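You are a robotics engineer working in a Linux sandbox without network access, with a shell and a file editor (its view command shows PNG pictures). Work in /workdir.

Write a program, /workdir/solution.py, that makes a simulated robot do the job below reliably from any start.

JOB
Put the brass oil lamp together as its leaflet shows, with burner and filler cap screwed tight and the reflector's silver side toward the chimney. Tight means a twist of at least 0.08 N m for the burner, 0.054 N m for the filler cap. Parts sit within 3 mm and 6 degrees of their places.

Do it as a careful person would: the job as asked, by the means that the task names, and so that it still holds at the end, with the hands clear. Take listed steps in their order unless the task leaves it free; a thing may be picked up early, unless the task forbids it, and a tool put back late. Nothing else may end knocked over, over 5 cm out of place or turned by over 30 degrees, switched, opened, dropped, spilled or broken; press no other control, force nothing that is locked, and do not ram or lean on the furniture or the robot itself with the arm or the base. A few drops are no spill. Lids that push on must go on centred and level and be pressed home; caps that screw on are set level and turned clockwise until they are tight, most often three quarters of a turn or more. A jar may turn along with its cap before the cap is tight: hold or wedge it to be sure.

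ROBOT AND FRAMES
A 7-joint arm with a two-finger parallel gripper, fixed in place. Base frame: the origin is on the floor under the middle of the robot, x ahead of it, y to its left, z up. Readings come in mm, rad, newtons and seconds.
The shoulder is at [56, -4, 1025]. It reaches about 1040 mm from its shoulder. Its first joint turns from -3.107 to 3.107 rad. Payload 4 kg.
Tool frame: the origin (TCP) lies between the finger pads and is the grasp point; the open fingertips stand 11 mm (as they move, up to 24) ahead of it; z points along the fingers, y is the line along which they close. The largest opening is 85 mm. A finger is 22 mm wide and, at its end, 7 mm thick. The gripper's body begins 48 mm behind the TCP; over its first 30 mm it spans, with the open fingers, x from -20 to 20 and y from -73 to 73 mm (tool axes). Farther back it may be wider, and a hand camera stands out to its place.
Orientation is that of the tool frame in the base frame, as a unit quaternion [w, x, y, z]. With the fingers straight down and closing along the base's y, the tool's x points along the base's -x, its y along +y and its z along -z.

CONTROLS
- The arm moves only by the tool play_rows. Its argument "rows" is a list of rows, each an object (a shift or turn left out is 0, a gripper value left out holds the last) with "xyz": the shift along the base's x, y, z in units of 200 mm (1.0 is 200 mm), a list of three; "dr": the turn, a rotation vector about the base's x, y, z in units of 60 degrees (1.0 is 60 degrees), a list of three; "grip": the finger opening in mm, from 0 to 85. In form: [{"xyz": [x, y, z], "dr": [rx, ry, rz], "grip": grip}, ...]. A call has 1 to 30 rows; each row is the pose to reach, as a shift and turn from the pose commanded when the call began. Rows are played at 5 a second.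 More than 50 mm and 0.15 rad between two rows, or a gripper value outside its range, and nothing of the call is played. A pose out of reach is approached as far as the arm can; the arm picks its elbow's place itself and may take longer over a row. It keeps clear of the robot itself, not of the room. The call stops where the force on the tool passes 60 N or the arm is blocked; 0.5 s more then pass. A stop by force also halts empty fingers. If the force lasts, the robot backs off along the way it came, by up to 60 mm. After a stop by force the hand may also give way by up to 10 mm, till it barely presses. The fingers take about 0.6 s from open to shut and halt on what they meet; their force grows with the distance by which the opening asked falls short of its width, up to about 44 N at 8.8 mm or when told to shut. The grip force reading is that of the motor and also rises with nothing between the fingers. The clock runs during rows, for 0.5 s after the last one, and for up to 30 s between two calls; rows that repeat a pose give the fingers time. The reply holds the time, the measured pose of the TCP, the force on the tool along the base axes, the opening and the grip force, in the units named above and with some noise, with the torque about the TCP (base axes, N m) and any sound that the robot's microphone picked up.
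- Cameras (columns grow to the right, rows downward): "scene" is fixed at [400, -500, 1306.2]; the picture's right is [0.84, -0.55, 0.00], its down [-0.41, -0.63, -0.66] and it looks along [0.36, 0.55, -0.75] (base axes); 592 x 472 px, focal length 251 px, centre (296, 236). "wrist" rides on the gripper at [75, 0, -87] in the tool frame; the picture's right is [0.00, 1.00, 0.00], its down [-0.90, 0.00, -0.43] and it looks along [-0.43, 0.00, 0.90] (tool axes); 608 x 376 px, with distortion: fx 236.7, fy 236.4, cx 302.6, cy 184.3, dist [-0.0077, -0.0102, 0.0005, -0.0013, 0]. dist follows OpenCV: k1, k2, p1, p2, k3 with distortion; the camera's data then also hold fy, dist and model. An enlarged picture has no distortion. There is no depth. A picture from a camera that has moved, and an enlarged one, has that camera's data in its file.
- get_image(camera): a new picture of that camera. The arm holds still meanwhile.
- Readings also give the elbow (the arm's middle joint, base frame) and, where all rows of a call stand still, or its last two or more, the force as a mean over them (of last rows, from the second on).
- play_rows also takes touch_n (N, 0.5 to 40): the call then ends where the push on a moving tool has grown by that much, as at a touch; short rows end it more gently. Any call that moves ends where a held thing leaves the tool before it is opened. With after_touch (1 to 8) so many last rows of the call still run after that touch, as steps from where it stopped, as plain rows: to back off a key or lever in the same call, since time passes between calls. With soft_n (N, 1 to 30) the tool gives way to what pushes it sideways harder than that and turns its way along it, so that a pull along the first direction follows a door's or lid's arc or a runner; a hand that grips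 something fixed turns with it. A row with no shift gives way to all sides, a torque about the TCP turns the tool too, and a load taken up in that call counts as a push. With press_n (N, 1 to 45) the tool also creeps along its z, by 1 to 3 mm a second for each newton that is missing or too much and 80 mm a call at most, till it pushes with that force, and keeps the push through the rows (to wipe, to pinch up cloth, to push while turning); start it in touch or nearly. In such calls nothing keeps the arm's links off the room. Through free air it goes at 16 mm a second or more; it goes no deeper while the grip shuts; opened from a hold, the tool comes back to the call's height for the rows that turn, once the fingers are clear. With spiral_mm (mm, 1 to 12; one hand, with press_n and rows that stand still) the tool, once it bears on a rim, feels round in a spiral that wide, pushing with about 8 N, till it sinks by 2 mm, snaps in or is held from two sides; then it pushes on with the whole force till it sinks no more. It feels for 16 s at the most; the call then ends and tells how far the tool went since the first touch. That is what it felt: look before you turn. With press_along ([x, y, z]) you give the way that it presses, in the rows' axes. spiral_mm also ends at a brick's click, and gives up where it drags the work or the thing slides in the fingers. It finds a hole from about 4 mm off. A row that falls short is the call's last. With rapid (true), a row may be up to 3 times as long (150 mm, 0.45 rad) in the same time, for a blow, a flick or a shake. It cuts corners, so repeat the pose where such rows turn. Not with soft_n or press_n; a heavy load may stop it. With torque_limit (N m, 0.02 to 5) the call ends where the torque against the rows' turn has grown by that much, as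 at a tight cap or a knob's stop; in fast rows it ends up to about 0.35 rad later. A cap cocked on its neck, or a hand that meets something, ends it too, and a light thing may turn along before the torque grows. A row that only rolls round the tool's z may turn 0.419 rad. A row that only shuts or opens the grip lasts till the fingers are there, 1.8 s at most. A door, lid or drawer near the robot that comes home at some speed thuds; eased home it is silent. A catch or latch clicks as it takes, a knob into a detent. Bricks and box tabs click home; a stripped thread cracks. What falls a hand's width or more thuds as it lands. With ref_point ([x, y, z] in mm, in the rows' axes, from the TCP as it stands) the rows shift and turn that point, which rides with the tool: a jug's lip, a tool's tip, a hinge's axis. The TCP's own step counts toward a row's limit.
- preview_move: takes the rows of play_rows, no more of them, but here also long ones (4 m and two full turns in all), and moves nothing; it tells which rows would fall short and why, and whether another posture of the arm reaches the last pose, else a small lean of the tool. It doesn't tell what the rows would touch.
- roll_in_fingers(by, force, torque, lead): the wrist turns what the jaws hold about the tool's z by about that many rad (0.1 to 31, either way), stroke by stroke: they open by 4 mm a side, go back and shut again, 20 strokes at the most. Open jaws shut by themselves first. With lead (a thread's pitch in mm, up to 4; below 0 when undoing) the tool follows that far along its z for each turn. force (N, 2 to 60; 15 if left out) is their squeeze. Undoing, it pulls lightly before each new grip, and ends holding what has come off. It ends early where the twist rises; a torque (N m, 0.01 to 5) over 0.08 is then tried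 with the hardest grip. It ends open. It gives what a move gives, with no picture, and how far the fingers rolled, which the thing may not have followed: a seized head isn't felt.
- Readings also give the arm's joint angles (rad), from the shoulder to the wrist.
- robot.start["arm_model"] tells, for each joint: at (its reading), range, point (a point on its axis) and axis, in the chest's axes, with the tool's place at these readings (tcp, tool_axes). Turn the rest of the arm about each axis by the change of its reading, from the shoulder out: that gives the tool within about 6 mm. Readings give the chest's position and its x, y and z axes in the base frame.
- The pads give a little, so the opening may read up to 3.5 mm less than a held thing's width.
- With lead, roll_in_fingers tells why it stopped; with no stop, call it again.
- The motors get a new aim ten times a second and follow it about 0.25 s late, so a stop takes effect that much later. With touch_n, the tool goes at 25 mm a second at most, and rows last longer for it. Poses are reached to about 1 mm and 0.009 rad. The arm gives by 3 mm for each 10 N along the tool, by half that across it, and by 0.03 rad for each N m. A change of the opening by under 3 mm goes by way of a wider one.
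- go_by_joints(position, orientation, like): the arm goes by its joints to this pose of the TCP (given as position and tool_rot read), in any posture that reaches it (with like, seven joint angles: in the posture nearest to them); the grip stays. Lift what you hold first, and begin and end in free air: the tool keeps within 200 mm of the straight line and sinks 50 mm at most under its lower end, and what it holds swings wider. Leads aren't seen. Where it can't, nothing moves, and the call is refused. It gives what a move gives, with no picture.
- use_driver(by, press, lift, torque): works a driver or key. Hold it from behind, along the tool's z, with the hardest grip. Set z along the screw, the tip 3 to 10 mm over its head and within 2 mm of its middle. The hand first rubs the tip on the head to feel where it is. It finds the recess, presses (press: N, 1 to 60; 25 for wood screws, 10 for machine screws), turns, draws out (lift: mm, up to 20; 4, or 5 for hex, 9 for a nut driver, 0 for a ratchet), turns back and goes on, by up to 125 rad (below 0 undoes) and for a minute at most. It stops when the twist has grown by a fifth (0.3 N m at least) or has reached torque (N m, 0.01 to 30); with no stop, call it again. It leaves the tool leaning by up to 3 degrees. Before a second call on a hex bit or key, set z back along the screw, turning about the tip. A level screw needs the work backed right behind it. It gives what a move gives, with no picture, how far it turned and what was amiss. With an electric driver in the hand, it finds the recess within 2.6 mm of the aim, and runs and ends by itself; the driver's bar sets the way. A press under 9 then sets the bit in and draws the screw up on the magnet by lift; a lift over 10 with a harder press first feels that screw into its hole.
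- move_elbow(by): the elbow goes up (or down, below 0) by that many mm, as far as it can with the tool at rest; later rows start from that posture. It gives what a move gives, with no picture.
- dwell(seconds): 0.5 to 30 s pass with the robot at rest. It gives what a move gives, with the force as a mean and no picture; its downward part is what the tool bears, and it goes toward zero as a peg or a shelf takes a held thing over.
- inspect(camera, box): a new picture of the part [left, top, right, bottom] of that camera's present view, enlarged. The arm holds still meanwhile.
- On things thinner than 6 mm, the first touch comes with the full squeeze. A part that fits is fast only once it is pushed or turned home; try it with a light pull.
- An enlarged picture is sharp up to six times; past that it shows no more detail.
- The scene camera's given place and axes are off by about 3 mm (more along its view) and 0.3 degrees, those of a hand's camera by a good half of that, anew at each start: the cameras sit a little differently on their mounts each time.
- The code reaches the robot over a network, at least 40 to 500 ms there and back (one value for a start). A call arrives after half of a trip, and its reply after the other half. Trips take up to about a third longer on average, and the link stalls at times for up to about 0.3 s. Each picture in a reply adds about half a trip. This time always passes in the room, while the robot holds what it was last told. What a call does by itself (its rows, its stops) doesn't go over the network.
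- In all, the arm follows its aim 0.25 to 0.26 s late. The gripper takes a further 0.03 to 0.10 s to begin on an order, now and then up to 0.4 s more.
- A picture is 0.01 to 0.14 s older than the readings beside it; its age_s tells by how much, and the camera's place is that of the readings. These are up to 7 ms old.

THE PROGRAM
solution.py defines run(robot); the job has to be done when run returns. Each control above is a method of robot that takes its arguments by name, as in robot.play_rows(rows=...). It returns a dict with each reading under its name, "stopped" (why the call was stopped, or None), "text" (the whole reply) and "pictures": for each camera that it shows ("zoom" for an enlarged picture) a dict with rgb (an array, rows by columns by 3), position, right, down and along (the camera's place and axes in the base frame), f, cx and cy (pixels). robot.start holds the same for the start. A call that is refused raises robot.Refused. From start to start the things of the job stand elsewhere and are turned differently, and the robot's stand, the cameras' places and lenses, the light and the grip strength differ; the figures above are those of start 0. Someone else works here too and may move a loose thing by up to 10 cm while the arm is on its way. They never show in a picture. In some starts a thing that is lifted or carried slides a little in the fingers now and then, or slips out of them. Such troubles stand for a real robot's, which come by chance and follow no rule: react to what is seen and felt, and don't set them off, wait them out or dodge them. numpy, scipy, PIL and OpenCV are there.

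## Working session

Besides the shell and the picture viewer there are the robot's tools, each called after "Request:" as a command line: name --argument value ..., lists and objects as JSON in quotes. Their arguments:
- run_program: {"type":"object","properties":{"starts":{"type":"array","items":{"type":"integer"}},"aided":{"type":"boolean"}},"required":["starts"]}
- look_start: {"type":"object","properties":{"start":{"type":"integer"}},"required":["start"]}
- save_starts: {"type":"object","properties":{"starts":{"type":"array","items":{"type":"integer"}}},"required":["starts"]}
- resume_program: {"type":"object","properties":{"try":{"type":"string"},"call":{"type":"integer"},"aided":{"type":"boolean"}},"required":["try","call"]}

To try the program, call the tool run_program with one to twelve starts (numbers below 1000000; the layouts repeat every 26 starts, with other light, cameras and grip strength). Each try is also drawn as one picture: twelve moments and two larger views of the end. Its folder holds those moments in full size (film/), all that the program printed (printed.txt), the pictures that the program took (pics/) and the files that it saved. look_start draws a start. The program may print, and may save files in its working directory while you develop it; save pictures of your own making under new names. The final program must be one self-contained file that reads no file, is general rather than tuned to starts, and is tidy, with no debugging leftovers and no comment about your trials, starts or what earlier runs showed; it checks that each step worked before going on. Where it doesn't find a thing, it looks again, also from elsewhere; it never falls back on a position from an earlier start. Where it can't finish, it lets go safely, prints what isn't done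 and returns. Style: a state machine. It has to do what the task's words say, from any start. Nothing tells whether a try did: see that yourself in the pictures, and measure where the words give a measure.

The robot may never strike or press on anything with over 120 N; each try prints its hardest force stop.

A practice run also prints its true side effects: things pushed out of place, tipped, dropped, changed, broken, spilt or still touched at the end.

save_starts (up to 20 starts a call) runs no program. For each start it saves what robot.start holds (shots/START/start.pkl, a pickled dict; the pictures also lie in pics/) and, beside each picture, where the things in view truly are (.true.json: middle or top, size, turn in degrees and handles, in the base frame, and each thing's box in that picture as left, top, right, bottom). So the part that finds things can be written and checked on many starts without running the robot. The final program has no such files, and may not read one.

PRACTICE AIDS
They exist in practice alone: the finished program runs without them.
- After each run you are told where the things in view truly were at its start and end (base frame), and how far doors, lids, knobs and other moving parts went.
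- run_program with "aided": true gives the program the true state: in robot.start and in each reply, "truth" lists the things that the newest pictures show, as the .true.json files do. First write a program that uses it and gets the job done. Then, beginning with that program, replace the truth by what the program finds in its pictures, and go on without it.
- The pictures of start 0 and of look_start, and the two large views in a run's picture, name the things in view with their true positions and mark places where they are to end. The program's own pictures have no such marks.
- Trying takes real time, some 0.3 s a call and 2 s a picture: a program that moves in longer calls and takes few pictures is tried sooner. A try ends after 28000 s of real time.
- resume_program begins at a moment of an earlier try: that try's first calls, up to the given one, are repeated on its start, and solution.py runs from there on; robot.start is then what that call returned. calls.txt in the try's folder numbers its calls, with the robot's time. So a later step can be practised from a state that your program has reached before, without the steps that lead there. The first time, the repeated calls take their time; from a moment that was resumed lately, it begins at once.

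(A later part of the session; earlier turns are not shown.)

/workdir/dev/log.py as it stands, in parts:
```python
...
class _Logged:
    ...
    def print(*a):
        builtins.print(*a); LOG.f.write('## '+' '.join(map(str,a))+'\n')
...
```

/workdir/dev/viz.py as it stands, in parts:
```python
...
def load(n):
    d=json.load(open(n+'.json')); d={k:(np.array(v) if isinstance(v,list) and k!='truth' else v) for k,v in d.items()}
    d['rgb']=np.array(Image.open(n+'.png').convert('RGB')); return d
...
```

Request:
run_program --starts '[0,2,3,4,6,7,8,11,12,14,15,16]' --aided true

```text
start 0: the program ran to its end; ended at 363 s after 214 calls; force stops 0; side effects: none; picture: runs/017_start0/film.png
truly, at the start (base frame, mm): lamp base middle [659.0, -172.0, 777.0], turned -73.0 degrees; round wick middle [630.0, 26.0, 767.0], turned -94.0 degrees; flame dome middle [583.0, -472.0, 757.0], turned 56.0 degrees; round reflector middle [680.0, 23.0, 803.0], turned -94.0 degrees; glass chimney middle [641.0, -304.0, 822.0], turned -102.0 degrees; filler cap middle [661.0, -370.0, 747.0], turned -9.0 degrees; burner middle [565.0, 30.0, 775.0], turned -94.0 degrees; lamp parts block middle [625.0, 27.0, 751.0], turned -94.0 degrees
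truly, at the end (base frame, mm): lamp base middle [649.0, -166.0, 777.0], turned -73.0 degrees; round wick middle [649.0, -166.0, 832.0], turned -104.0 degrees; flame dome middle [649.0, -166.0, 844.0], turned 91.0 degrees; round reflector middle [689.0, -155.0, 855.0], turned -73.0 degrees; glass chimney middle [650.0, -166.0, 910.0], turned -93.0 degrees; filler cap middle [626.0, -131.0, 806.0], turned -81.0 degrees; burner middle [649.0, -166.0, 820.0], turned -166.0 degrees; lamp parts block middle [623.0, 27.0, 751.0], turned -94.0 degrees; oil lamp leaflet middle [939.0, -235.0, 873.0], turned -93.0 degrees; painted rose tin middle [740.0, -495.0, 751.0], turned 0.0 degrees
truly, parts that move: brown mailer left inner wall turns from 90 (shut) to 0 (open) degrees: -0 at the start, -0 to -0 on the way, -0 at the end; brown mailer left wall top turns from 90 (shut) to 0 (open) degrees: -0 at the start, -0 to -0 on the way, -0 at the end; brown mailer left outer wall turns from 90 (shut) to 0 (open) degrees: -0 at the start, -0 to -0 on the way, -0 at the end; brown mailer left back ear turns from 90 (shut) to 0 (open) degrees: 0 at the start, 0 to 0 on the way, 0 at the end; brown mailer left front ear turns from 90 (shut) to 0 (open) degrees: -0 at the start, -0 to -0 on the way, -0 at the end; brown mailer left lid wing turns from 90 (shut) to 0 (open) degrees: 0 at the start, 0 to 0 on the way, 0 at the end; brown mailer back wall turns from 90 (shut) to 0 (open) degrees: -0 at the start, -0 to -0 on the way, -0 at the end; brown mailer lid turns from 90 (shut) to 0 (open) degrees: -0 at the start, -0 to -0 on the way, -0 at the end
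 end cap [-1.4  0.5  3. ] 0
SLID chimney over [0.8 0.6 2.1] 0
real 497 s, cpu 3 calls 214

start 2: the program ran to its end; ended at 316 s after 212 calls; force stops 0; side effects: none; picture: runs/017_start2/film.png
truly, at the start (base frame, mm): lamp base middle [674.0, -223.0, 777.0], turned -130.0 degrees; round wick middle [652.0, 57.0, 767.0], turned -93.0 degrees; flame dome middle [633.0, -93.0, 757.0], turned -78.0 degrees; round reflector middle [703.0, 54.0, 803.0], turned -93.0 degrees; glass chimney middle [524.0, -257.0, 822.0], turned 111.0 degrees; filler cap middle [492.0, -45.0, 747.0], turned 110.0 degrees; burner middle [542.0, -65.0, 762.0], turned 146.0 degrees; lamp parts block middle [647.0, 57.0, 751.0], turned -93.0 degrees
truly, at the end (base frame, mm): lamp base middle [674.0, -223.0, 777.0], turned -130.0 degrees; round wick middle [674.0, -223.0, 832.0], turned -121.0 degrees; flame dome middle [673.0, -223.0, 844.0], turned -91.0 degrees; round reflector middle [705.0, -250.0, 855.0], turned -130.0 degrees; glass chimney middle [674.0, -224.0, 910.0], turned 120.0 degrees; filler cap middle [690.0, -185.0, 806.0], turned 105.0 degrees; burner middle [674.0, -223.0, 820.0], turned 93.0 degrees; painted rose tin middle [690.0, -395.0, 751.0], turned 0.0 degrees; oil lamp leaflet middle [903.0, -63.0, 873.0], turned -81.0 degrees; lamp parts block middle [648.0, 57.0, 751.0], turned -93.0 degrees; brown mailer left inner wall middle [580.0, -494.0, 741.0], turned to -0.0 degrees (shut 90.0, open 0.0); brown mailer left wall top middle [580.0, -520.0, 741.0], turned to -0.0 degrees (shut 90.0, open 0.0); brown mailer left back ear middle [649.0, -556.0, 741.0], turned to 0.0 degrees (shut 90.0, open 0.0); brown mailer left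 outer wall middle [580.0, -548.0, 741.0], turned to -0.0 degrees (shut 90.0, open 0.0); brown mailer left lid wing middle [720.0, -566.0, 741.0], turned to 0.0 degrees (shut 90.0, open 0.0)
truly, parts that move: brown mailer left inner wall turns from 90 (shut) to 0 (open) degrees: -0 at the start, -0 to -0 on the way, -0 at the end; brown mailer left wall top turns from 90 (shut) to 0 (open) degrees: -0 at the start, -0 to -0 on the way, -0 at the end; brown mailer left front ear turns from 90 (shut) to 0 (open) degrees: -0 at the start, -0 to -0 on the way, -0 at the end; brown mailer left outer wall turns from 90 (shut) to 0 (open) degrees: -0 at the start, -0 to -0 on the way, -0 at the end; brown mailer left back ear turns from 90 (shut) to 0 (open) degrees: 0 at the start, 0 to 0 on the way, 0 at the end; brown mailer left lid wing turns from 90 (shut) to 0 (open) degrees: 0 at the start, 0 to 0 on the way, 0 at the end; brown mailer lid turns from 90 (shut) to 0 (open) degrees: -0 at the start, -0 to -0 on the way, -0 at the end; brown mailer front wall turns from 90 (shut) to 0 (open) degrees: 0 at the start, 0 to 0 on the way, 0 at the end
 end cap [-0.6  0.5  3. ] 0
SLID wick grip [ 0.  1. -1.] 2
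SLID reflector lift [0.3 0.1 8.7] 0
SLID reflector over [0.2 0.4 7.6] 0
SLID reflector down [-1.8  1.3  6.9] 1
real 469 s, cpu 3 calls 212

start 3: the program ran to its end; ended at 357 s after 240 calls; force stops 0; side effects: none; picture: runs/017_start3/film.png
truly, at the start (base frame, mm): lamp base middle [708.0, -51.0, 777.0], turned -89.0 degrees; round wick middle [579.0, 90.0, 767.0], turned -101.0 degrees; flame dome middle [589.0, -12.0, 757.0], turned 73.0 degrees; round reflector middle [628.0, 81.0, 803.0], turned -101.0 degrees; glass chimney middle [666.0, -221.0, 822.0], turned -124.0 degrees; filler cap middle [666.0, -335.0, 747.0], turned 112.0 degrees; burner middle [731.0, 67.0, 762.0], turned -95.0 degrees; painted rose tin middle [690.0, -395.0, 751.0], turned 0.0 degrees; brown mailer left inner wall middle [580.0, -494.0, 741.0], turned to -0.0 degrees (shut 90.0, open 0.0); brown mailer left wall top middle [580.0, -520.0, 741.0], turned to -0.0 degrees (shut 90.0, open 0.0); brown mailer left front ear middle [511.0, -555.0, 741.0], turned to -0.0 degrees (shut 90.0, open 0.0)
truly, at the end (base frame, mm): lamp base middle [708.0, -51.0, 777.0], turned -90.0 degrees; round wick middle [708.0, -51.0, 832.0], turned -104.0 degrees; flame dome middle [709.0, -51.0, 844.0], turned 60.0 degrees; round reflector middle [749.0, -51.0, 855.0], turned -90.0 degrees; glass chimney middle [709.0, -51.0, 910.0], turned -116.0 degrees; filler cap middle [696.0, -11.0, 803.0], turned -50.0 degrees; burner middle [708.0, -51.0, 820.0], turned -158.0 degrees; oil lamp leaflet middle [925.0, -47.0, 873.0], turned -84.0 degrees; lamp parts block middle [574.0, 91.0, 751.0], turned -101.0 degrees
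truly, parts that move: brown mailer left inner wall turns from 90 (shut) to 0 (open) degrees: -0 at the start, -0 to -0 on the way, -0 at the end; brown mailer left wall top turns from 90 (shut) to 0 (open) degrees: -0 at the start, -0 to -0 on the way, -0 at the end; brown mailer left front ear turns from 90 (shut) to 0 (open) degrees: -0 at the start, -0 to -0 on the way, -0 at the end; brown mailer left outer wall turns from 90 (shut) to 0 (open) degrees: -0 at the start, -0 to -0 on the way, -0 at the end; brown mailer left back ear turns from 90 (shut) to 0 (open) degrees: 0 at the start, 0 to 0 on the way, 0 at the end; brown mailer left lid wing turns from 90 (shut) to 0 (open) degrees: 0 at the start, 0 to 0 on the way, 0 at the end; brown mailer back wall turns from 90 (shut) to 0 (open) degrees: -0 at the start, -0 to -0 on the way, -0 at the end; brown mailer lid turns from 90 (shut) to 0 (open) degrees: -0 at the start, -0 to -0 on the way, -0 at the end
SLID chimney lift [ 1.2 -0.4 24.5] 0
SLID chimney over [ 1.4 -0.8 24.9] 0
SLID chimney down [ 1.4 -0.1 23.2] 0
real 542 s, cpu 3 calls 240

start 4: the program ran to its end; ended at 356 s after 229 calls; force stops 0; side effects: none; picture: runs/017_start4/film.png
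truly, at the start (base frame, mm): lamp base middle [678.0, -66.0, 777.0], turned 12.0 degrees; round wick middle [610.0, 118.0, 767.0], turned -68.0 degrees; flame dome middle [563.0, -25.0, 757.0], turned 86.0 degrees; round reflector middle [657.0, 137.0, 803.0], turned -68.0 degrees; glass chimney middle [593.0, -203.0, 822.0], turned -132.0 degrees; filler cap middle [480.0, -344.0, 747.0], turned 77.0 degrees; burner middle [493.0, -175.0, 762.0], turned 89.0 degrees; lamp parts block middle [605.0, 116.0, 751.0], turned -68.0 degrees
truly, at the end (base frame, mm): lamp base middle [670.0, -63.0, 777.0], turned 13.0 degrees; round wick middle [670.0, -63.0, 832.0], turned -90.0 degrees; flame dome middle [670.0, -62.0, 844.0], turned 76.0 degrees; round reflector middle [665.0, -23.0, 852.0], turned 13.0 degrees; glass chimney middle [670.0, -62.0, 910.0], turned -120.0 degrees; filler cap middle [634.0, -84.0, 805.0], turned -30.0 degrees; burner middle [670.0, -63.0, 820.0], turned 77.0 degrees; oil lamp leaflet middle [894.0, -114.0, 873.0], turned -82.0 degrees; lamp parts block middle [605.0, 116.0, 751.0], turned -68.0 degrees; painted rose tin middle [690.0, -345.0, 751.0], turned 0.0 degrees
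truly, parts that move: brown mailer left inner wall turns from 90 (shut) to 0 (open) degrees: -0 at the start, -0 to -0 on the way, -0 at the end; brown mailer left wall top turns from 90 (shut) to 0 (open) degrees: -0 at the start, -0 to -0 on the way, -0 at the end; brown mailer left front ear turns from 90 (shut) to 0 (open) degrees: -0 at the start, -0 to -0 on the way, -0 at the end; brown mailer left outer wall turns from 90 (shut) to 0 (open) degrees: -0 at the start, -0 to -0 on the way, -0 at the end; brown mailer left back ear turns from 90 (shut) to 0 (open) degrees: 0 at the start, 0 to 0 on the way, 0 at the end; brown mailer front wall turns from 90 (shut) to 0 (open) degrees: 0 at the start, 0 to 0 on the way, 0 at the end; brown mailer left lid wing turns from 90 (shut) to 0 (open) degrees: 0 at the start, 0 to 0 on the way, 0 at the end; brown mailer back wall turns from 90 (shut) to 0 (open) degrees: -0 at the start, -0 to -0 on the way, -0 at the end
SLID cap down [ 0.9  0.  -3.8] 0
SLID dome down [-0.3 -1.7 -0. ] 0
SLID reflector over [-0.2 -0.6 14.7] 1
SLID reflector down [ 0.3 -2.3 15.4] 5
 end reflector [ 3.5  3.  -3.5] 5
real 492 s, cpu 3 calls 229

start 6: the program ran to its end; ended at 316 s after 208 calls; force stops 0; side effects: none; picture: runs/017_start6/film.png
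truly, at the start (base frame, mm): lamp base middle [619.0, -30.0, 777.0], turned -167.0 degrees; round wick middle [624.0, 118.0, 767.0], turned -102.0 degrees; flame dome middle [731.0, 10.0, 757.0], turned -93.0 degrees; round reflector middle [673.0, 108.0, 803.0], turned -102.0 degrees; glass chimney middle [754.0, -170.0, 822.0], turned 61.0 degrees; filler cap middle [552.0, -237.0, 747.0], turned 28.0 degrees; burner middle [779.0, -71.0, 762.0], turned 23.0 degrees; lamp parts block middle [619.0, 119.0, 751.0], turned -102.0 degrees
truly, at the end (base frame, mm): lamp base middle [611.0, -35.0, 777.0], turned -161.0 degrees; round wick middle [611.0, -35.0, 835.0], turned -108.0 degrees; flame dome middle [611.0, -35.0, 848.0], turned -95.0 degrees; round reflector middle [624.0, -74.0, 855.0], turned -161.0 degrees; glass chimney middle [611.0, -35.0, 913.0], turned 75.0 degrees; filler cap middle [645.0, -11.0, 804.0], turned 62.0 degrees; burner middle [611.0, -35.0, 823.0], turned -20.0 degrees; lamp parts block middle [619.0, 119.0, 751.0], turned -102.0 degrees; oil lamp leaflet middle [962.0, -117.0, 873.0], turned -100.0 degrees
truly, parts that move: brown mailer left inner wall turns from 90 (shut) to 0 (open) degrees: -0 at the start, -0 to -0 on the way, -0 at the end; brown mailer left wall top turns from 90 (shut) to 0 (open) degrees: -0 at the start, -0 to -0 on the way, -0 at the end; brown mailer left front ear turns from 90 (shut) to 0 (open) degrees: -0 at the start, -0 to -0 on the way, -0 at the end; brown mailer left outer wall turns from 90 (shut) to 0 (open) degrees: -0 at the start, -0 to -0 on the way, -0 at the end; brown mailer left back ear turns from 90 (shut) to 0 (open) degrees: 0 at the start, 0 to 0 on the way, 0 at the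 end; brown mailer left lid wing turns from 90 (shut) to 0 (open) degrees: 0 at the start, 0 to 0 on the way, 0 at the end; brown mailer front wall turns from 90 (shut) to 0 (open) degrees: 0 at the start, 0 to 0 on the way, 0 at the end
SLID burner down [ 0.9 -0.3 -3.7] 0
 end burner [0.  0.  3.5] 0
SLID wick down [-0.7 -0.1 -0.9] 2
 end wick [0.  0.  3.5] 0
SLID dome lift [-0.2  1.7 -0.3] 0
SLID dome over [-0.1  1.8 -0.4] 0
SLID dome down [-1.3  1.2 -1.7] 2
 end dome [0. 0. 4.] 0
 end chimney [0.  0.  3.5] 0
real 469 s, cpu 3 calls 208

start 7: the program ran to its end; ended at 262 s after 184 calls; force stops 0; side effects: none; picture: runs/017_start7/film.png
truly, at the start (base frame, mm): lamp base middle [643.0, -183.0, 777.0], turned -149.0 degrees; round wick middle [618.0, 106.0, 767.0], turned -106.0 degrees; flame dome middle [609.0, -29.0, 757.0], turned 100.0 degrees; round reflector middle [667.0, 92.0, 803.0], turned -106.0 degrees; glass chimney middle [447.0, -66.0, 822.0], turned 82.0 degrees; filler cap middle [523.0, -64.0, 747.0], turned 11.0 degrees; burner middle [537.0, 51.0, 760.0], turned -79.0 degrees; lamp parts block middle [613.0, 107.0, 751.0], turned -106.0 degrees
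truly, at the end (base frame, mm): lamp base middle [643.0, -183.0, 777.0], turned -149.0 degrees; round wick middle [644.0, -183.0, 819.0], turned -115.0 degrees; flame dome middle [643.0, -183.0, 813.0], turned 93.0 degrees; round reflector middle [664.0, -219.0, 855.0], turned -149.0 degrees; glass chimney middle [641.0, -182.0, 878.0], turned 76.0 degrees; filler cap middle [671.0, -152.0, 803.0], turned 93.0 degrees; burner middle [537.0, 51.0, 760.0], turned -79.0 degrees; painted rose tin middle [640.0, -395.0, 751.0], turned 0.0 degrees; oil lamp leaflet middle [900.0, -31.0, 873.0], turned -92.0 degrees; lamp parts block middle [614.0, 107.0, 751.0], turned -106.0 degrees; brown mailer left inner wall middle [530.0, -494.0, 741.0], turned to -0.0 degrees (shut 90.0, open 0.0)
truly, parts that move: brown mailer left inner wall turns from 90 (shut) to 0 (open) degrees: -0 at the start, -0 to -0 on the way, -0 at the end; brown mailer left wall top turns from 90 (shut) to 0 (open) degrees: -0 at the start, -0 to -0 on the way, -0 at the end; brown mailer left outer wall turns from 90 (shut) to 0 (open) degrees: -0 at the start, -0 to -0 on the way, -0 at the end; brown mailer left front ear turns from 90 (shut) to 0 (open) degrees: -0 at the start, -0 to -0 on the way, -0 at the end; brown mailer left back ear turns from 90 (shut) to 0 (open) degrees: 0 at the start, 0 to 0 on the way, 0 at the end; brown mailer left lid wing turns from 90 (shut) to 0 (open) degrees: 0 at the start, 0 to 0 on the way, 0 at the end
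lying
 end wick [  1.    0.  -12.5] 0
 end dome [  0.   0. -31.] 0
SLID chimney over [ 0.6 -2.  -0.6] 1
 end chimney [ -2.    1.  -31.5] 1
real 368 s, cpu 3 calls 184

start 8: the program ran to its end; ended at 439 s after 239 calls; force stops 0; side effects: none; picture: runs/017_start8/film.png
truly, at the start (base frame, mm): lamp base middle [683.0, -118.0, 777.0], turned -121.0 degrees; round wick middle [619.0, 73.0, 767.0], turned -83.0 degrees; flame dome middle [655.0, -300.0, 757.0], turned 118.0 degrees; round reflector middle [669.0, 79.0, 803.0], turned -83.0 degrees; glass chimney middle [746.0, -338.0, 822.0], turned -147.0 degrees; filler cap middle [538.0, -41.0, 747.0], turned 67.0 degrees; burner middle [525.0, -185.0, 762.0], turned -94.0 degrees
truly, at the end (base frame, mm): lamp base middle [686.0, -123.0, 777.0], turned -139.0 degrees; round wick middle [685.0, -123.0, 832.0], turned -89.0 degrees; flame dome middle [685.0, -123.0, 844.0], turned -179.0 degrees; round reflector middle [712.0, -154.0, 855.0], turned -139.0 degrees; glass chimney middle [686.0, -123.0, 910.0], turned -134.0 degrees; filler cap middle [708.0, -88.0, 803.0], turned -140.0 degrees; burner middle [686.0, -123.0, 820.0], turned -148.0 degrees; oil lamp leaflet middle [950.0, -146.0, 873.0], turned -86.0 degrees; lamp parts block middle [614.0, 73.0, 751.0], turned -83.0 degrees; painted rose tin middle [690.0, -445.0, 751.0], turned 0.0 degrees
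truly, parts that move: brown mailer left inner wall turns from 90 (shut) to 0 (open) degrees: -0 at the start, -0 to -0 on the way, -0 at the end; brown mailer left wall top turns from 90 (shut) to 0 (open) degrees: -0 at the start, -0 to -0 on the way, -0 at the end; brown mailer left front ear turns from 90 (shut) to 0 (open) degrees: -0 at the start, -0 to -0 on the way, -0 at the end; brown mailer left outer wall turns from 90 (shut) to 0 (open) degrees: -0 at the start, -0 to -0 on the way, -0 at the end; brown mailer left lid wing turns from 90 (shut) to 0 (open) degrees: 0 at the start, 0 to 0 on the way, 0 at the end; brown mailer back wall turns from 90 (shut) to 0 (open) degrees: -0 at the start, -0 to -0 on the way, -0 at the end; brown mailer lid turns from 90 (shut) to 0 (open) degrees: -0 at the start, -0 to -0 on the way, -0 at the end; brown mailer tuck flap turns from 90 (shut) to 0 (open) degrees: -0 at the start, -0 to -0 on the way, -0 at the end
real 606 s, cpu 3 calls 239

start 11: the program ran to its end; ended at 399 s after 242 calls; force stops 0; side effects: none; picture: runs/017_start11/film.png
truly, at the start (base frame, mm): lamp base middle [712.0, -86.0, 777.0], turned -148.0 degrees; round wick middle [611.0, 114.0, 767.0], turned -93.0 degrees; flame dome middle [564.0, -161.0, 757.0], turned 83.0 degrees; round reflector middle [661.0, 111.0, 803.0], turned -93.0 degrees; glass chimney middle [575.0, -404.0, 822.0], turned -91.0 degrees; filler cap middle [519.0, 34.0, 747.0], turned -18.0 degrees; burner middle [501.0, -28.0, 762.0], turned -8.0 degrees; lamp parts block middle [606.0, 114.0, 751.0], turned -93.0 degrees
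truly, at the end (base frame, mm): lamp base middle [702.0, -76.0, 777.0], turned -141.0 degrees; round wick middle [702.0, -76.0, 832.0], turned -118.0 degrees; flame dome middle [702.0, -77.0, 844.0], turned 91.0 degrees; round reflector middle [728.0, -108.0, 855.0], turned -141.0 degrees; glass chimney middle [702.0, -76.0, 910.0], turned -60.0 degrees; filler cap middle [726.0, -42.0, 803.0], turned 49.0 degrees; burner middle [702.0, -76.0, 820.0], turned -35.0 degrees; oil lamp leaflet middle [942.0, -91.0, 873.0], turned -80.0 degrees; lamp parts block middle [605.0, 114.0, 751.0], turned -93.0 degrees; painted rose tin middle [690.0, -395.0, 751.0], turned 0.0 degrees
truly, parts that move: brown mailer left inner wall turns from 90 (shut) to 0 (open) degrees: -0 at the start, -0 to -0 on the way, -0 at the end; brown mailer left wall top turns from 90 (shut) to 0 (open) degrees: -0 at the start, -0 to -0 on the way, -0 at the end; brown mailer left front ear turns from 90 (shut) to 0 (open) degrees: -0 at the start, -0 to -0 on the way, -0 at the end; brown mailer left outer wall turns from 90 (shut) to 0 (open) degrees: -0 at the start, -0 to -0 on the way, -0 at the end; brown mailer left back ear turns from 90 (shut) to 0 (open) degrees: 0 at the start, 0 to 0 on the way, 0 at the end; brown mailer left lid wing turns from 90 (shut) to 0 (open) degrees: 0 at the start, 0 to 0 on the way, 0 at the end; brown mailer front wall turns from 90 (shut) to 0 (open) degrees: 0 at the start, 0 to 0 on the way, 0 at the end; brown mailer back wall turns from 90 (shut) to 0 (open) degrees: -0 at the start, -0 to -0 on the way, -0 at the end
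real 567 s, cpu 3 calls 242

start 12: the program ran to its end; ended at 348 s after 220 calls; force stops 0; side effects: none; picture: runs/017_start12/film.png
truly, at the start (base frame, mm): lamp base middle [690.0, -125.0, 777.0], turned -177.0 degrees; round wick middle [553.0, 18.0, 767.0], turned -101.0 degrees; flame dome middle [548.0, -200.0, 757.0], turned 154.0 degrees; round reflector middle [602.0, 8.0, 803.0], turned -101.0 degrees; glass chimney middle [593.0, -403.0, 822.0], turned -137.0 degrees; filler cap middle [617.0, -228.0, 747.0], turned -14.0 degrees; burner middle [699.0, 41.0, 762.0], turned 90.0 degrees; lamp parts block middle [548.0, 18.0, 751.0], turned -101.0 degrees
truly, at the end (base frame, mm): lamp base middle [692.0, -125.0, 777.0], turned 179.0 degrees; round wick middle [691.0, -126.0, 832.0], turned -105.0 degrees; flame dome middle [692.0, -126.0, 844.0], turned 164.0 degrees; round reflector middle [691.0, -166.0, 855.0], turned 179.0 degrees; glass chimney middle [693.0, -125.0, 910.0], turned -120.0 degrees; filler cap middle [732.0, -114.0, 803.0], turned 120.0 degrees; burner middle [692.0, -125.0, 820.0], turned 26.0 degrees; oil lamp leaflet middle [919.0, -205.0, 873.0], turned -104.0 degrees; lamp parts block middle [548.0, 18.0, 751.0], turned -101.0 degrees
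truly, parts that move: brown mailer left inner wall turns from 90 (shut) to 0 (open) degrees: -0 at the start, -0 to -0 on the way, -0 at the end; brown mailer left wall top turns from 90 (shut) to 0 (open) degrees: -0 at the start, -0 to -0 on the way, -0 at the end; brown mailer left outer wall turns from 90 (shut) to 0 (open) degrees: -0 at the start, -0 to -0 on the way, -0 at the end; brown mailer left back ear turns from 90 (shut) to 0 (open) degrees: 0 at the start, 0 to 0 on the way, 0 at the end; brown mailer left front ear turns from 90 (shut) to 0 (open) degrees: -0 at the start, -0 to -0 on the way, -0 at the end; brown mailer back wall turns from 90 (shut) to 0 (open) degrees: -0 at the start, -0 to -0 on the way, -0 at the end; brown mailer front wall turns from 90 (shut) to 0 (open) degrees: 0 at the start, 0 to 0 on the way, 0 at the end
real 535 s, cpu 3 calls 220

start 14: the program ran to its end; ended at 396 s after 235 calls; force stops 0; side effects: none; picture: runs/017_start14/film.png
truly, at the start (base frame, mm): lamp base middle [718.0, 12.0, 777.0], turned -152.0 degrees; round wick middle [680.0, 194.0, 767.0], turned -119.0 degrees; flame dome middle [594.0, -222.0, 757.0], turned -128.0 degrees; round reflector middle [724.0, 170.0, 803.0], turned -119.0 degrees; glass chimney middle [560.0, -59.0, 822.0], turned -162.0 degrees; filler cap middle [661.0, -277.0, 747.0], turned 169.0 degrees; burner middle [573.0, 175.0, 762.0], turned -172.0 degrees
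truly, at the end (base frame, mm): lamp base middle [718.0, 14.0, 777.0], turned -156.0 degrees; round wick middle [717.0, 14.0, 832.0], turned -105.0 degrees; flame dome middle [718.0, 13.0, 844.0], turned -90.0 degrees; round reflector middle [735.0, -24.0, 855.0], turned -156.0 degrees; glass chimney middle [717.0, 14.0, 910.0], turned -165.0 degrees; filler cap middle [750.0, 41.0, 803.0], turned -29.0 degrees; burner middle [718.0, 14.0, 820.0], turned 106.0 degrees; lamp parts block middle [675.0, 197.0, 751.0], turned -119.0 degrees; oil lamp leaflet middle [982.0, 55.0, 873.0], turned -99.0 degrees; painted rose tin middle [740.0, -295.0, 751.0], turned 0.0 degrees
truly, parts that move: brown mailer left inner wall turns from 90 (shut) to 0 (open) degrees: -0 at the start, -0 to -0 on the way, -0 at the end; brown mailer left front ear turns from 90 (shut) to 0 (open) degrees: -0 at the start, -0 to -0 on the way, -0 at the end; brown mailer left wall top turns from 90 (shut) to 0 (open) degrees: -0 at the start, -0 to -0 on the way, -0 at the end; brown mailer left outer wall turns from 90 (shut) to 0 (open) degrees: -0 at the start, -0 to -0 on the way, -0 at the end; brown mailer front wall turns from 90 (shut) to 0 (open) degrees: 0 at the start, 0 to 0 on the way, 0 at the end; brown mailer left back ear turns from 90 (shut) to 0 (open) degrees: 0 at the start, 0 to 0 on the way, 0 at the end; brown mailer back wall turns from 90 (shut) to 0 (open) degrees: -0 at the start, -0 to -0 on the way, -0 at the end; brown mailer left lid wing turns from 90 (shut) to 0 (open) degrees: 0 at the start, 0 to 0 on the way, 0 at the end
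SLID wick down [-1.7  0.5 -0.9] 0
real 525 s, cpu 3 calls 235

start 15: the program ran to its end; ended at 392 s after 222 calls; force stops 0; side effects: none; picture: runs/017_start15/film.png
truly, at the start (base frame, mm): lamp base middle [544.0, -12.0, 777.0], turned -83.0 degrees; round wick middle [502.0, 168.0, 767.0], turned -91.0 degrees; flame dome middle [676.0, -119.0, 757.0], turned -105.0 degrees; round reflector middle [552.0, 167.0, 803.0], turned -91.0 degrees; glass chimney middle [622.0, -253.0, 822.0], turned 127.0 degrees; filler cap middle [598.0, -144.0, 747.0], turned -145.0 degrees; burner middle [654.0, 152.0, 762.0], turned -128.0 degrees; brown mailer left front ear middle [461.0, -505.0, 741.0], turned to -0.0 degrees (shut 90.0, open 0.0); brown mailer left inner wall middle [530.0, -444.0, 741.0], turned to -0.0 degrees (shut 90.0, open 0.0); brown mailer left wall top middle [530.0, -470.0, 741.0], turned to -0.0 degrees (shut 90.0, open 0.0); brown mailer left outer wall middle [530.0, -498.0, 741.0], turned to -0.0 degrees (shut 90.0, open 0.0); brown mailer front wall middle [460.0, -600.0, 741.0], turned to 0.0 degrees (shut 90.0, open 0.0); brown mailer left back ear middle [599.0, -505.0, 741.0], turned to 0.0 degrees (shut 90.0, open 0.0); painted rose tin middle [640.0, -345.0, 751.0], turned 0.0 degrees; brown mailer middle [530.0, -600.0, 741.0], turned -90.0 degrees
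truly, at the end (base frame, mm): lamp base middle [544.0, -13.0, 777.0], turned -83.0 degrees; round wick middle [544.0, -13.0, 832.0], turned -105.0 degrees; flame dome middle [543.0, -13.0, 844.0], turned -89.0 degrees; round reflector middle [585.0, -8.0, 855.0], turned -83.0 degrees; glass chimney middle [544.0, -13.0, 910.0], turned 159.0 degrees; filler cap middle [527.0, 25.0, 803.0], turned -1.0 degrees; burner middle [544.0, -13.0, 820.0], turned 171.0 degrees; lamp parts block middle [497.0, 168.0, 751.0], turned -91.0 degrees; oil lamp leaflet middle [906.0, -13.0, 873.0], turned -93.0 degrees
truly, parts that move: brown mailer left front ear turns from 90 (shut) to 0 (open) degrees: -0 at the start, -0 to -0 on the way, -0 at the end; brown mailer left inner wall turns from 90 (shut) to 0 (open) degrees: -0 at the start, -0 to -0 on the way, -0 at the end; brown mailer left wall top turns from 90 (shut) to 0 (open) degrees: -0 at the start, -0 to -0 on the way, -0 at the end; brown mailer left outer wall turns from 90 (shut) to 0 (open) degrees: -0 at the start, -0 to -0 on the way, -0 at the end; brown mailer front wall turns from 90 (shut) to 0 (open) degrees: 0 at the start, 0 to 0 on the way, 0 at the end; brown mailer left back ear turns from 90 (shut) to 0 (open) degrees: 0 at the start, 0 to 0 on the way, 0 at the end; brown mailer left lid wing turns from 90 (shut) to 0 (open) degrees: 0 at the start, 0 to 0 on the way, 0 at the end; brown mailer back wall turns from 90 (shut) to 0 (open) degrees: -0 at the start, -0 to -0 on the way, -0 at the end
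SLID reflector down [ 0.5 -0.4  4.1] 0
SLID chimney lift [ 2.4  2.  24.3] 2
SLID chimney over [ 0.1 -0.9 24.5] 2
SLID chimney down [ 1.4  0.2 28.9] 1
real 550 s, cpu 3 calls 222

start 16: the program ran to its end; ended at 350 s after 234 calls; force stops 0; side effects: none; picture: runs/017_start16/film.png
truly, at the start (base frame, mm): lamp base middle [683.0, 105.0, 777.0], turned -175.0 degrees; round wick middle [511.0, 179.0, 767.0], turned -87.0 degrees; flame dome middle [535.0, 77.0, 757.0], turned 74.0 degrees; round reflector middle [562.0, 181.0, 803.0], turned -87.0 degrees; glass chimney middle [447.0, -196.0, 822.0], turned 115.0 degrees; filler cap middle [521.0, -359.0, 747.0], turned -87.0 degrees; burner middle [418.0, -65.0, 762.0], turned -48.0 degrees; painted rose tin middle [640.0, -345.0, 751.0], turned 0.0 degrees; brown mailer left inner wall middle [530.0, -444.0, 741.0], turned to -0.0 degrees (shut 90.0, open 0.0); lamp parts block middle [506.0, 179.0, 751.0], turned -87.0 degrees; brown mailer left wall top middle [530.0, -470.0, 741.0], turned to -0.0 degrees (shut 90.0, open 0.0)
truly, at the end (base frame, mm): lamp base middle [683.0, 107.0, 777.0], turned -179.0 degrees; round wick middle [683.0, 107.0, 832.0], turned -89.0 degrees; flame dome middle [684.0, 108.0, 844.0], turned 75.0 degrees; round reflector middle [562.0, 181.0, 803.0], turned -87.0 degrees; glass chimney middle [683.0, 107.0, 910.0], turned 150.0 degrees; filler cap middle [723.0, 120.0, 803.0], turned 108.0 degrees; burner middle [683.0, 107.0, 820.0], turned -82.0 degrees; oil lamp leaflet middle [889.0, 22.0, 873.0], turned -91.0 degrees; lamp parts block middle [506.0, 179.0, 751.0], turned -87.0 degrees; blender middle [860.0, 460.0, 975.0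], turned 90.0 degrees; blender jug middle [860.0, 485.0, 1153.0], turned 90.0 degrees
truly, parts that move: brown mailer left inner wall turns from 90 (shut) to 0 (open) degrees: -0 at the start, -0 to -0 on the way, -0 at the end; brown mailer left wall top turns from 90 (shut) to 0 (open) degrees: -0 at the start, -0 to -0 on the way, -0 at the end; brown mailer left outer wall turns from 90 (shut) to 0 (open) degrees: -0 at the start, -0 to -0 on the way, -0 at the end; brown mailer left front ear turns from 90 (shut) to 0 (open) degrees: -0 at the start, -0 to -0 on the way, -0 at the end; brown mailer left back ear turns from 90 (shut) to 0 (open) degrees: 0 at the start, 0 to 0 on the way, 0 at the end; brown mailer left lid wing turns from 90 (shut) to 0 (open) degrees: 0 at the start, 0 to 0 on the way, 0 at the end; brown mailer front wall turns from 90 (shut) to 0 (open) degrees: 0 at the start, 0 to 0 on the way, 0 at the end; brown mailer back wall turns from 90 (shut) to 0 (open) degrees: -0 at the start, -0 to -0 on the way, -0 at the end
SETBACK reflector the reflector slipped out of the fingers [562.2 180.6 985.5] stopped in row 9: the held thing left the tool; the commanded pose is now the measured one
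{'centre': [562.0, 181.0, 803.0], 'tilt': 2}
real 486 s, cpu 3 calls 234
```

```bash
cd /workdir; for s in 0 2 4 6 8 11; do echo == $s; grep -n "truth base\|## stroke\|## short\|## spiral" runs/017_start$s/log.txt | cut -c1-90 | head -14 | tr '\n' ';' | sed 's/      truth//g'; echo; done
```

```text
== 0
55:## short 5.999999999999886;57: base [654.0, -168.0, 777.0] y-68.0 t0;59:## spiral 1.6999999999999318;61: base [649.0, -166.0, 777.0] y-71.0 t0;97:## short 3.2999999999999545;124:## stroke 3 -2.800000000000068;156:## short -0.10000000000002274;188:## short 0.2999999999999545;229:## short 16.699999999999932;232:## spiral -0.20000000000004547;276:## short -0.09683826887771829;
== 2
52:## short 2.7999999999999545;93:## short 3.199999999999932;129:## stroke 3 1.1000000000000227;162:## short -0.599999999999909;191:## short 4.399999999999977;232:## short 14.881651645435795;235:## spiral -0.21834835456411383;273:## short -0.5;
== 4
59:## short 6.7000000000000455;61: base [667.0, -66.0, 777.0] y15.0 t0;63:## spiral -0.8999999999999773;65: base [666.0, -63.0, 777.0] y12.0 t0;83:## stroke 1 -4.2000000000000455;85: base [670.0, -63.0, 777.0] y13.0 t0;116:## short 3.300000000000068;151:## stroke 3 -3.0;180:## short -0.5000000000001137;214:## short 0.0;252:## short -1.8085456521935157;290:## short -0.1999999999999318;
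== 6
55:## short 5.100000000000023;81:## stroke 2 -4.2999999999999545;116:## short 4.7000000000000455;151:## short 9.399999999999977;154:## spiral 3.4999999999998863;197:## short 8.699798516030796;200:## spiral 3.1997985160307962;202: base [612.0, -35.0, 778.0] y-161.0 t1;246:## short -0.7000000000001592;279:## short 3.3999999999999773;
== 8
58:## short 2.4999999999998863;77:## stroke 2 -4.400000000000091;109:## short 7.5;111: base [675.0, -121.0, 777.0] y-121.0 t0;114:## spiral 3.2999999999999545;118: base [687.0, -123.0, 777.0] y-137.0 t0;123: base [683.0, -124.0, 777.0] y-138.0 t0;158:## stroke 3 -2.0;192:## short -0.6000000000000227;230:## short -0.10000000000002274;270:## short -0.40000000000009095;305:## short -0.6000000000000227;
== 11
57:## short 7.5;59: base [709.0, -84.0, 777.0] y-149.0 t0;61:## spiral 1.5;89:## stroke 2 -4.7000000000000455;120:## short 6.100000000000023;122: base [702.0, -76.0, 777.0] y-140.0 t0;125:## spiral 2.800000000000068;168:## stroke 3 -1.3999999999999773;200:## short 15.200000000000045;203:## spiral -0.599999999999909;239:## short 0.1999999999999318;274:## short -0.5000000000001137;304:## short -0.39999999999997726;
```

```bash
cd /workdir && awk 'NR>=40 && NR<=85' runs/017_start0/log.txt | cut -c1-330
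```

```text
      truth cap [660.0, -368.0, 772.0] y-10.0 t0
39 inspect {} tNone pNone FNone TzNone gapNone gfNone 
40 play_rows {'n': 8, 'g': 0.0, 'd': [-8.5, 5.3, 84.4]} t72.6 p[649.0, -368.2, 879.3] F[0.2, -0.8, 0.5] Tz0.02 gap24.2 gf44.1 
      truth cap [652.0, -363.0, 858.0] y-10.0 t1
41 play_rows {'n': 13, 'g': 0.0, 'd': [-124.3, 100.0, -1.4]} t76.2 p[524.1, -269.1, 878.7] F[0.0, -0.4, -1.0] Tz0.02 gap24.2 gf43.8 
      truth cap [530.0, -267.0, 857.0] y-50.0 t0
42 play_rows {'n': 13, 'g': 0.0, 'd': [106.6, 132.9, -0.8]} t79.5 p[630.0, -136.3, 878.0] F[0.5, -0.4, -1.1] Tz0.0 gap24.2 gf44.1 
      truth cap [636.0, -137.0, 857.0] y-76.0 t0
43 play_rows {'n': 6, 'g': 0.0, 'd': [0.7, 0.1, -35.1]} t81.5 p[631.3, -136.3, 841.2] F[0.5, 0.4, 0.1] Tz0.01 gap24.2 gf44.0 
      truth cap [638.0, -137.0, 820.0] y-76.0 t1
44 inspect {} tNone pNone FNone TzNone gapNone gfNone 
45 play_rows {'n': 2, 'g': 0.0, 'd': [-0.6, 0.1, 1.7]} t83.1 p[630.5, -136.0, 843.3] F[-0.3, 0.1, 0.1] Tz-0.01 gap24.2 gf43.9 
      truth cap [637.0, -137.0, 822.0] y-76.0 t0
46 play_rows {'touch_n': 3, 'n': 9, 'g': 0.0, 'd': [0.0, 0.0, -20.0]} t85.3 p[630.5, -136.7, 830.9] F[-1.4, -0.1, -0.3] Tz-0.01 gap24.2 gf44.1 ["stopped in row 7: the force on the tool changed by as much as was asked; the commanded pose now lies on the row's line, as far alo"]
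      truth cap [637.0, -138.0, 810.0] y-76.0 t0
## short 5.999999999999886
47 play_rows {'press_n': 8, 'spiral_mm': 4, 'press_along': [0, 0, -1], 'n': 5, 'g': 0.0, 'd': [0.0, 0.0, 0.0]} t96.5 p[620.9, -134.2, 826.6] F[4.4, -6.9, 7.6] Tz-0.06 gap23.6 gf44.4 ['the tool went since the first touch: [-9.1, 2.2, -0.7]']
      truth base [654.0, -168.0, 777.0] y-68.0 t0
      truth cap [628.0, -135.0, 806.0] y-79.0 t0
## spiral 1.6999999999999318
48 play_rows {'n': 2, 'g': 0.0, 'd': [0.0, 0.0, 4.0]} t97.6 p[618.2, -131.5, 826.6] F[3.8, -4.3, 1.3] Tz0.0 gap23.6 gf43.3 
      truth base [649.0, -166.0, 777.0] y-71.0 t0
      truth cap [625.0, -132.0, 806.0] y-79.0 t0
49 inspect {} tNone pNone FNone TzNone gapNone gfNone 
50 play_rows {'n': 2, 'g': 36.3, 'd': [0.0, 0.0, 0.0]} t99.8 p[618.2, -131.5, 826.6] F[0.7, 0.8, 0.5] Tz0.03 gap37.0 gf0.2 
51 play_rows {'n': 3, 'g': 36.3, 'd': [0.0, 0.0, 50.0]} t101.2 p[617.5, -129.8, 870.8] F[0.2, -0.6, 0.2] Tz-0.01 gap37.0 gf0.2 
52 inspect {} tNone pNone FNone TzNone gapNone gfNone 
##  end cap [-1.4  0.5  3. ] 0
## burner lean 0.0 clear 22.146666666666754
53 play_rows {'n': 2, 'g': 72.0, 'd': [0.0, 0.0, 0.0]} t103.2 p[617.7, -129.6, 870.8] F[-0.6, -0.5, -0.5] Tz-0.01 gap72.3 gf0.0 
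54 play_rows {'n': 11, 'g': 72.0, 'd': [-52.7, 159.6, 0.0]} t106.2 p[564.1, 31.5, 874.1] F[-0.2, 0.3, 0.4] Tz0.01 gap72.3 gf0.0 
55 play_rows {'n': 2, 'g': 72.0, 'd': [0.9, -1.5, -4.5]} t107.3 p[563.6, 29.5, 868.8] F[0.7, 0.0, 0.3] Tz-0.02 gap72.3 gf0.0 
56 inspect {} tNone pNone FNone TzNone gapNone gfNone 
57 get_image {} tNone pNone FNone TzNone gapNone gfNone 
58 play_rows {'n': 4, 'g': 72.0, 'd': [1.4, 0.5, -61.2]} t109.7 p[566.3, 30.8, 806.6] F[0.1, -0.4, 0.1] Tz0.0 gap72.3 gf0.1 
59 play_rows {'n': 2, 'g': 72.0, 'd': [-1.3, -0.8, 1.0]} t110.8 p[565.1, 28.8, 808.9] F[-0.3, 0.0, -0.2] Tz0.01 gap72.3 gf0.1 
60 play_rows {'n': 2, 'g': 72.0, 'd': [-0.1, 1.2, -1.3]} t112.0 p[565.5, 30.0, 807.8] F[-0.8, 0.2, -0.3] Tz-0.05 gap72.3 gf0.0 
61 play_rows {'n': 2, 'g': 72.0, 'd': [-0.5, 0.0, -0.2]} t113.2 p[564.3, 30.5, 807.7] F[0.4, -0.2, 0.8] Tz-0.03 gap72.3 gf0.0 
62 play_rows {'n': 2, 'g': 72.0, 'd': [0.7, -0.5, -0.1]} t114.3 p[564.0, 30.0, 807.7] F[0.4, 0.6, 0.0] Tz-0.01 gap72.3 gf0.1 
63 play_rows {'n': 2, 'g': 72.0, 'd': [1.0, 0.0, -0.1]} t115.5 p[564.8, 29.5, 808.0] F[-0.1, 0.3, 0.8] Tz0.03 gap72.3 gf0.2 
64 play_rows {'n': 2, 'g': 72.0, 'd': [0.0, 0.0, -8.4]} t116.6 p[564.2, 29.9, 799.7] F[0.9, -0.4, 0.2] Tz0.01 gap72.3 gf0.0 
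65 play_rows {'n': 2, 'g': 0.0, 'd': [0.0, 0.0, 0.0]} t118.0 p[564.5, 30.0, 800.1] F[0.1, -0.1, 0.7] Tz0.01 gap54.6 gf43.8 
66 inspect {} tNone pNone FNone TzNone gapNone gfNone 
67 play_rows {'n': 2, 'g': 0.0, 'd': [0.0, 0.0, 25.0]} t119.5 p[564.9, 30.2, 823.9] F[-0.5, 0.7, -0.6] Tz-0.02 gap54.6 gf43.6 
      truth burner [566.0, 30.0, 799.0] y-94.0 t0
68 inspect {} tNone pNone FNone TzNone gapNone gfNone 
```

```bash
cd /workdir && python - <<'E'
import json,glob,re,numpy as np
for s in [0,2,3,4,6,7,8,11,12,14,15,16]:
    t0={}
    for f in glob.glob(f'shots/{s}/pics/*.true.json'):
        for t in json.load(open(f))['things']:
            if 'size' in t: t0[t['name'].split()[-1]]=t
    out=[]
    for f in sorted(glob.glob(f'runs/017_start{s}/v*.json')):
        d=json.load(open(f))
        if d['tag'].startswith('look') and d['kind']=='zoom':
            k=d['tag'].split()[1]
            if k in t0:
                e=np.subtract(d['truth'][k]['centre'],t0[k]['centre'])
                if np.abs(e).max()>1: out.append((k,e.tolist()))
    print(s,out)
E
grep -n -B8 -A6 "SETBACK" runs/017_start16/log.txt | cut -c1-260; grep -n -B8 -A3 "SLID chimney lift" runs/017_start3/log.txt | cut -c1-260
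```

```text
0 []
2 []
3 []
4 []
6 []
7 []
8 []
11 [('burner', [-22.0, -65.0, 0.0])]
12 []
14 []
15 []
16 []
233-196 play_rows {'n': 2, 'g': 0.0, 'd': [0.0, 0.0, 0.0]} t302.7 p[561.9, 180.9, 849.7] F[1.1, 0.7, 0.3] Tz-0.02 gap6.3 gf21.7 
234-      truth reflector [563.0, 181.0, 803.0] y-87.0 t0
235-197 inspect {} tNone pNone FNone TzNone gapNone gfNone 
236-198 play_rows {'n': 2, 'g': 0.0, 'd': [0.0, 0.0, 25.0]} t303.8 p[562.0, 180.9, 875.1] F[0.4, -0.2, -0.9] Tz0.01 gap6.3 gf22.2 
237-      truth reflector [564.0, 181.0, 829.0] y-87.0 t0
238-199 inspect {} tNone pNone FNone TzNone gapNone gfNone 
239-200 play_rows {'n': 9, 'g': 0.0, 'd': [0.0, 0.0, 110.1]} t306.8 p[562.2, 180.6, 985.5] F[0.6, -0.1, 0.3] Tz-0.03 gap0.1 gf17.3 ['stopped in row 9: the held thing left the tool; the commanded pose is now the measured one']
240-      truth reflector [562.0, 181.0, 803.0] y-87.0 t2
241:## SETBACK reflector the reflector slipped out of the fingers [562.2 180.6 985.5] stopped in row 9: the held thing left the tool; the commanded pose is now the measured one
242-201 dwell {'seconds': 2} t309.3 p[562.3, 180.6, 985.5] F[0.1, -0.2, -0.6] Tz-0.03 gap0.1 gf17.8 
243-202 get_image {} tNone pNone FNone TzNone gapNone gfNone 
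244-203 get_image {} tNone pNone FNone TzNone gapNone gfNone 
245-## {'centre': [562.0, 181.0, 803.0], 'tilt': 2}
246-204 play_rows {'n': 2, 'g': 60.0, 'd': [0.0, 0.0, 0.0]} t310.9 p[562.3, 180.5, 985.5] F[0.7, -0.5, 0.1] Tz-0.01 gap59.6 gf0.1 
247-205 play_rows {'n': 4, 'g': 60.0, 'd': [0.0, 0.0, 60.0]} t312.3 p[561.6, 180.0, 1046.0] F[0.1, 0.3, 0.6] Tz0.02 gap59.6 gf0.1 
263-220 play_rows {'n': 4, 'g': 56.0, 'd': [-0.5, 0.0, -62.5]} t333.4 p[666.1, -221.4, 896.3] F[-0.4, -0.8, 0.2] Tz0.0 gap55.9 gf0.1 
264-221 play_rows {'n': 2, 'g': 56.0, 'd': [-0.1, 0.4, 1.9]} t334.3 p[665.6, -220.9, 898.3] F[0.7, 0.2, 0.1] Tz0.0 gap55.9 gf0.0 
265-222 play_rows {'n': 2, 'g': 56.0, 'd': [0.0, 0.0, -8.1]} t335.3 p[666.0, -220.8, 890.2] F[0.2, 0.3, 0.0] Tz-0.01 gap55.9 gf0.0 
266-223 play_rows {'n': 2, 'g': 0.0, 'd': [0.0, 0.0, 0.0]} t336.5 p[666.1, -220.8, 890.5] F[-0.4, -0.6, -0.4] Tz0.0 gap36.0 gf33.6 
267-224 inspect {} tNone pNone FNone TzNone gapNone gfNone 
268-225 play_rows {'n': 2, 'g': 0.0, 'd': [0.0, 0.0, 25.0]} t337.6 p[666.8, -220.9, 916.0] F[0.2, -0.6, -0.8] Tz0.0 gap34.7 gf33.9 
269-      truth chimney [668.0, -221.0, 823.0] y-119.0 t0
270-226 inspect {} tNone pNone FNone TzNone gapNone gfNone 
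271:## SLID chimney lift [ 1.2 -0.4 24.5] 0
272-227 play_rows {'n': 10, 'g': 0.0, 'd': [-9.4, 3.4, 137.0]} t340.5 p[656.4, -216.3, 1053.2] F[0.8, 0.5, -1.4] Tz0.02 gap34.7 gf33.7 
273-      truth chimney [657.0, -217.0, 960.0] y-119.0 t1
274-228 play_rows {'n': 12, 'g': 0.0, 'd': [41.7, 166.3, -0.2]} t343.4 p[699.3, -50.8, 1053.8] F[0.0, 0.7, -0.4] Tz0.05 gap34.7 gf34.1 
```

```bash
cd /workdir && grep -n -B14 -A1 "SLID reflector over" runs/017_start4/log.txt | cut -c1-260; grep -n -B6 -A1 "SLID reflector lift" runs/017_start2/log.txt | cut -c1-260;  grep -n -B6 -A1 "SLID chimney lift" runs/017_start15/log.txt | cut -c1-260; ls runs/017_start15/ | head -8; tail -3 runs/017_start15/calls.txt | cut -c1-200
```

```text
231-188 play_rows {'n': 2, 'g': 28.0, 'd': [0.0, 0.0, -8.3]} t302.4 p[656.9, 137.5, 849.9] F[0.3, 0.6, 0.9] Tz0.01 gap28.0 gf0.1 
232-189 play_rows {'n': 2, 'g': 0.0, 'd': [0.0, 0.0, 0.0]} t303.8 p[656.8, 137.5, 849.9] F[0.0, 0.2, -0.3] Tz0.03 gap6.1 gf20.4 
233-      truth reflector [658.0, 137.0, 804.0] y-68.0 t0
234-190 inspect {} tNone pNone FNone TzNone gapNone gfNone 
235-191 play_rows {'n': 2, 'g': 0.0, 'd': [0.0, 0.0, 25.0]} t305.1 p[657.4, 136.6, 875.3] F[-0.7, -0.7, -0.3] Tz-0.03 gap6.1 gf20.9 
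236-      truth reflector [659.0, 137.0, 829.0] y-68.0 t0
237-192 inspect {} tNone pNone FNone TzNone gapNone gfNone 
238-193 play_rows {'n': 9, 'g': 0.0, 'd': [0.0, 0.0, 110.1]} t308.0 p[657.9, 137.1, 984.3] F[0.1, 0.1, -0.2] Tz-0.02 gap6.1 gf21.0 
239-      truth reflector [659.0, 137.0, 938.0] y-68.0 t0
240-194 play_rows {'n': 20, 'g': 0.0, 'd': [2.4, -160.3, 1.1]} t312.7 p[661.5, -23.7, 985.1] F[0.3, 0.4, -1.6] Tz0.04 gap5.2 gf20.0 
241-      truth reflector [661.0, -22.0, 924.0] y13.0 t1
242-195 play_rows {'n': 7, 'g': 0.0, 'd': [-1.2, 0.5, -59.7]} t314.7 p[658.5, -21.9, 925.6] F[1.6, 1.4, -0.6] Tz0.0 gap5.2 gf20.3 
243-      truth reflector [659.0, -20.0, 864.0] y13.0 t1
244-196 inspect {} tNone pNone FNone TzNone gapNone gfNone 
245:## SLID reflector over [-0.2 -0.6 14.7] 1
246-197 play_rows {'n': 2, 'g': 0.0, 'd': [2.1, -1.8, 14.5]} t316.0 p[660.1, -24.2, 939.6] F[-0.4, 0.2, -0.8] Tz-0.02 gap5.5 gf19.4 
206-165 play_rows {'n': 2, 'g': 0.0, 'd': [0.0, 0.0, 0.0]} t241.5 p[704.1, 54.0, 850.3] F[-1.7, 0.2, 0.2] Tz-0.01 gap5.9 gf43.5 
207-      truth reflector [705.0, 54.0, 804.0] y-93.0 t1
208-166 inspect {} tNone pNone FNone TzNone gapNone gfNone 
209-167 play_rows {'n': 2, 'g': 0.0, 'd': [0.0, 0.0, 25.0]} t242.6 p[704.8, 54.0, 876.0] F[-0.1, 0.1, -0.7] Tz0.01 gap5.9 gf43.4 
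210-      truth reflector [706.0, 54.0, 821.0] y-93.0 t0
211-168 inspect {} tNone pNone FNone TzNone gapNone gfNone 
212:## SLID reflector lift [0.3 0.1 8.7] 0
213-169 play_rows {'n': 10, 'g': 0.0, 'd': [0.0, 0.0, 139.8]} t245.7 p[704.0, 53.3, 1014.9] F[-0.9, 0.1, 0.4] Tz-0.01 gap5.9 gf43.4 
250-202 play_rows {'n': 2, 'g': 56.0, 'd': [0.0, 0.0, -8.0]} t345.8 p[621.2, -253.1, 890.2] F[0.6, 0.7, -0.5] Tz-0.01 gap56.0 gf0.1 
251-203 play_rows {'n': 2, 'g': 0.0, 'd': [0.0, 0.0, 0.0]} t347.4 p[621.3, -253.1, 890.4] F[-0.3, -0.7, 0.7] Tz0.01 gap36.5 gf26.5 
252-204 inspect {} tNone pNone FNone TzNone gapNone gfNone 
253-205 play_rows {'n': 2, 'g': 0.0, 'd': [0.0, 0.0, 25.0]} t349.1 p[621.2, -252.3, 915.7] F[0.7, 0.2, 1.5] Tz0.02 gap35.5 gf27.3 
254-      truth chimney [623.0, -255.0, 823.0] y135.0 t2
255-206 inspect {} tNone pNone FNone TzNone gapNone gfNone 
256:## SLID chimney lift [ 2.4  2.  24.3] 2
257-207 play_rows {'n': 13, 'g': 0.0, 'd': [-9.1, 4.1, 192.2]} t353.1 p[612.8, -248.6, 1107.3] F[0.1, -0.1, -1.1] Tz-0.01 gap35.5 gf26.7 
calls.txt
film
film.png
log.txt
pics
printed.txt
solution.py
v005.json
220 389.6 s play_rows
221 391.0 s play_rows
222 391.3 s inspect
```

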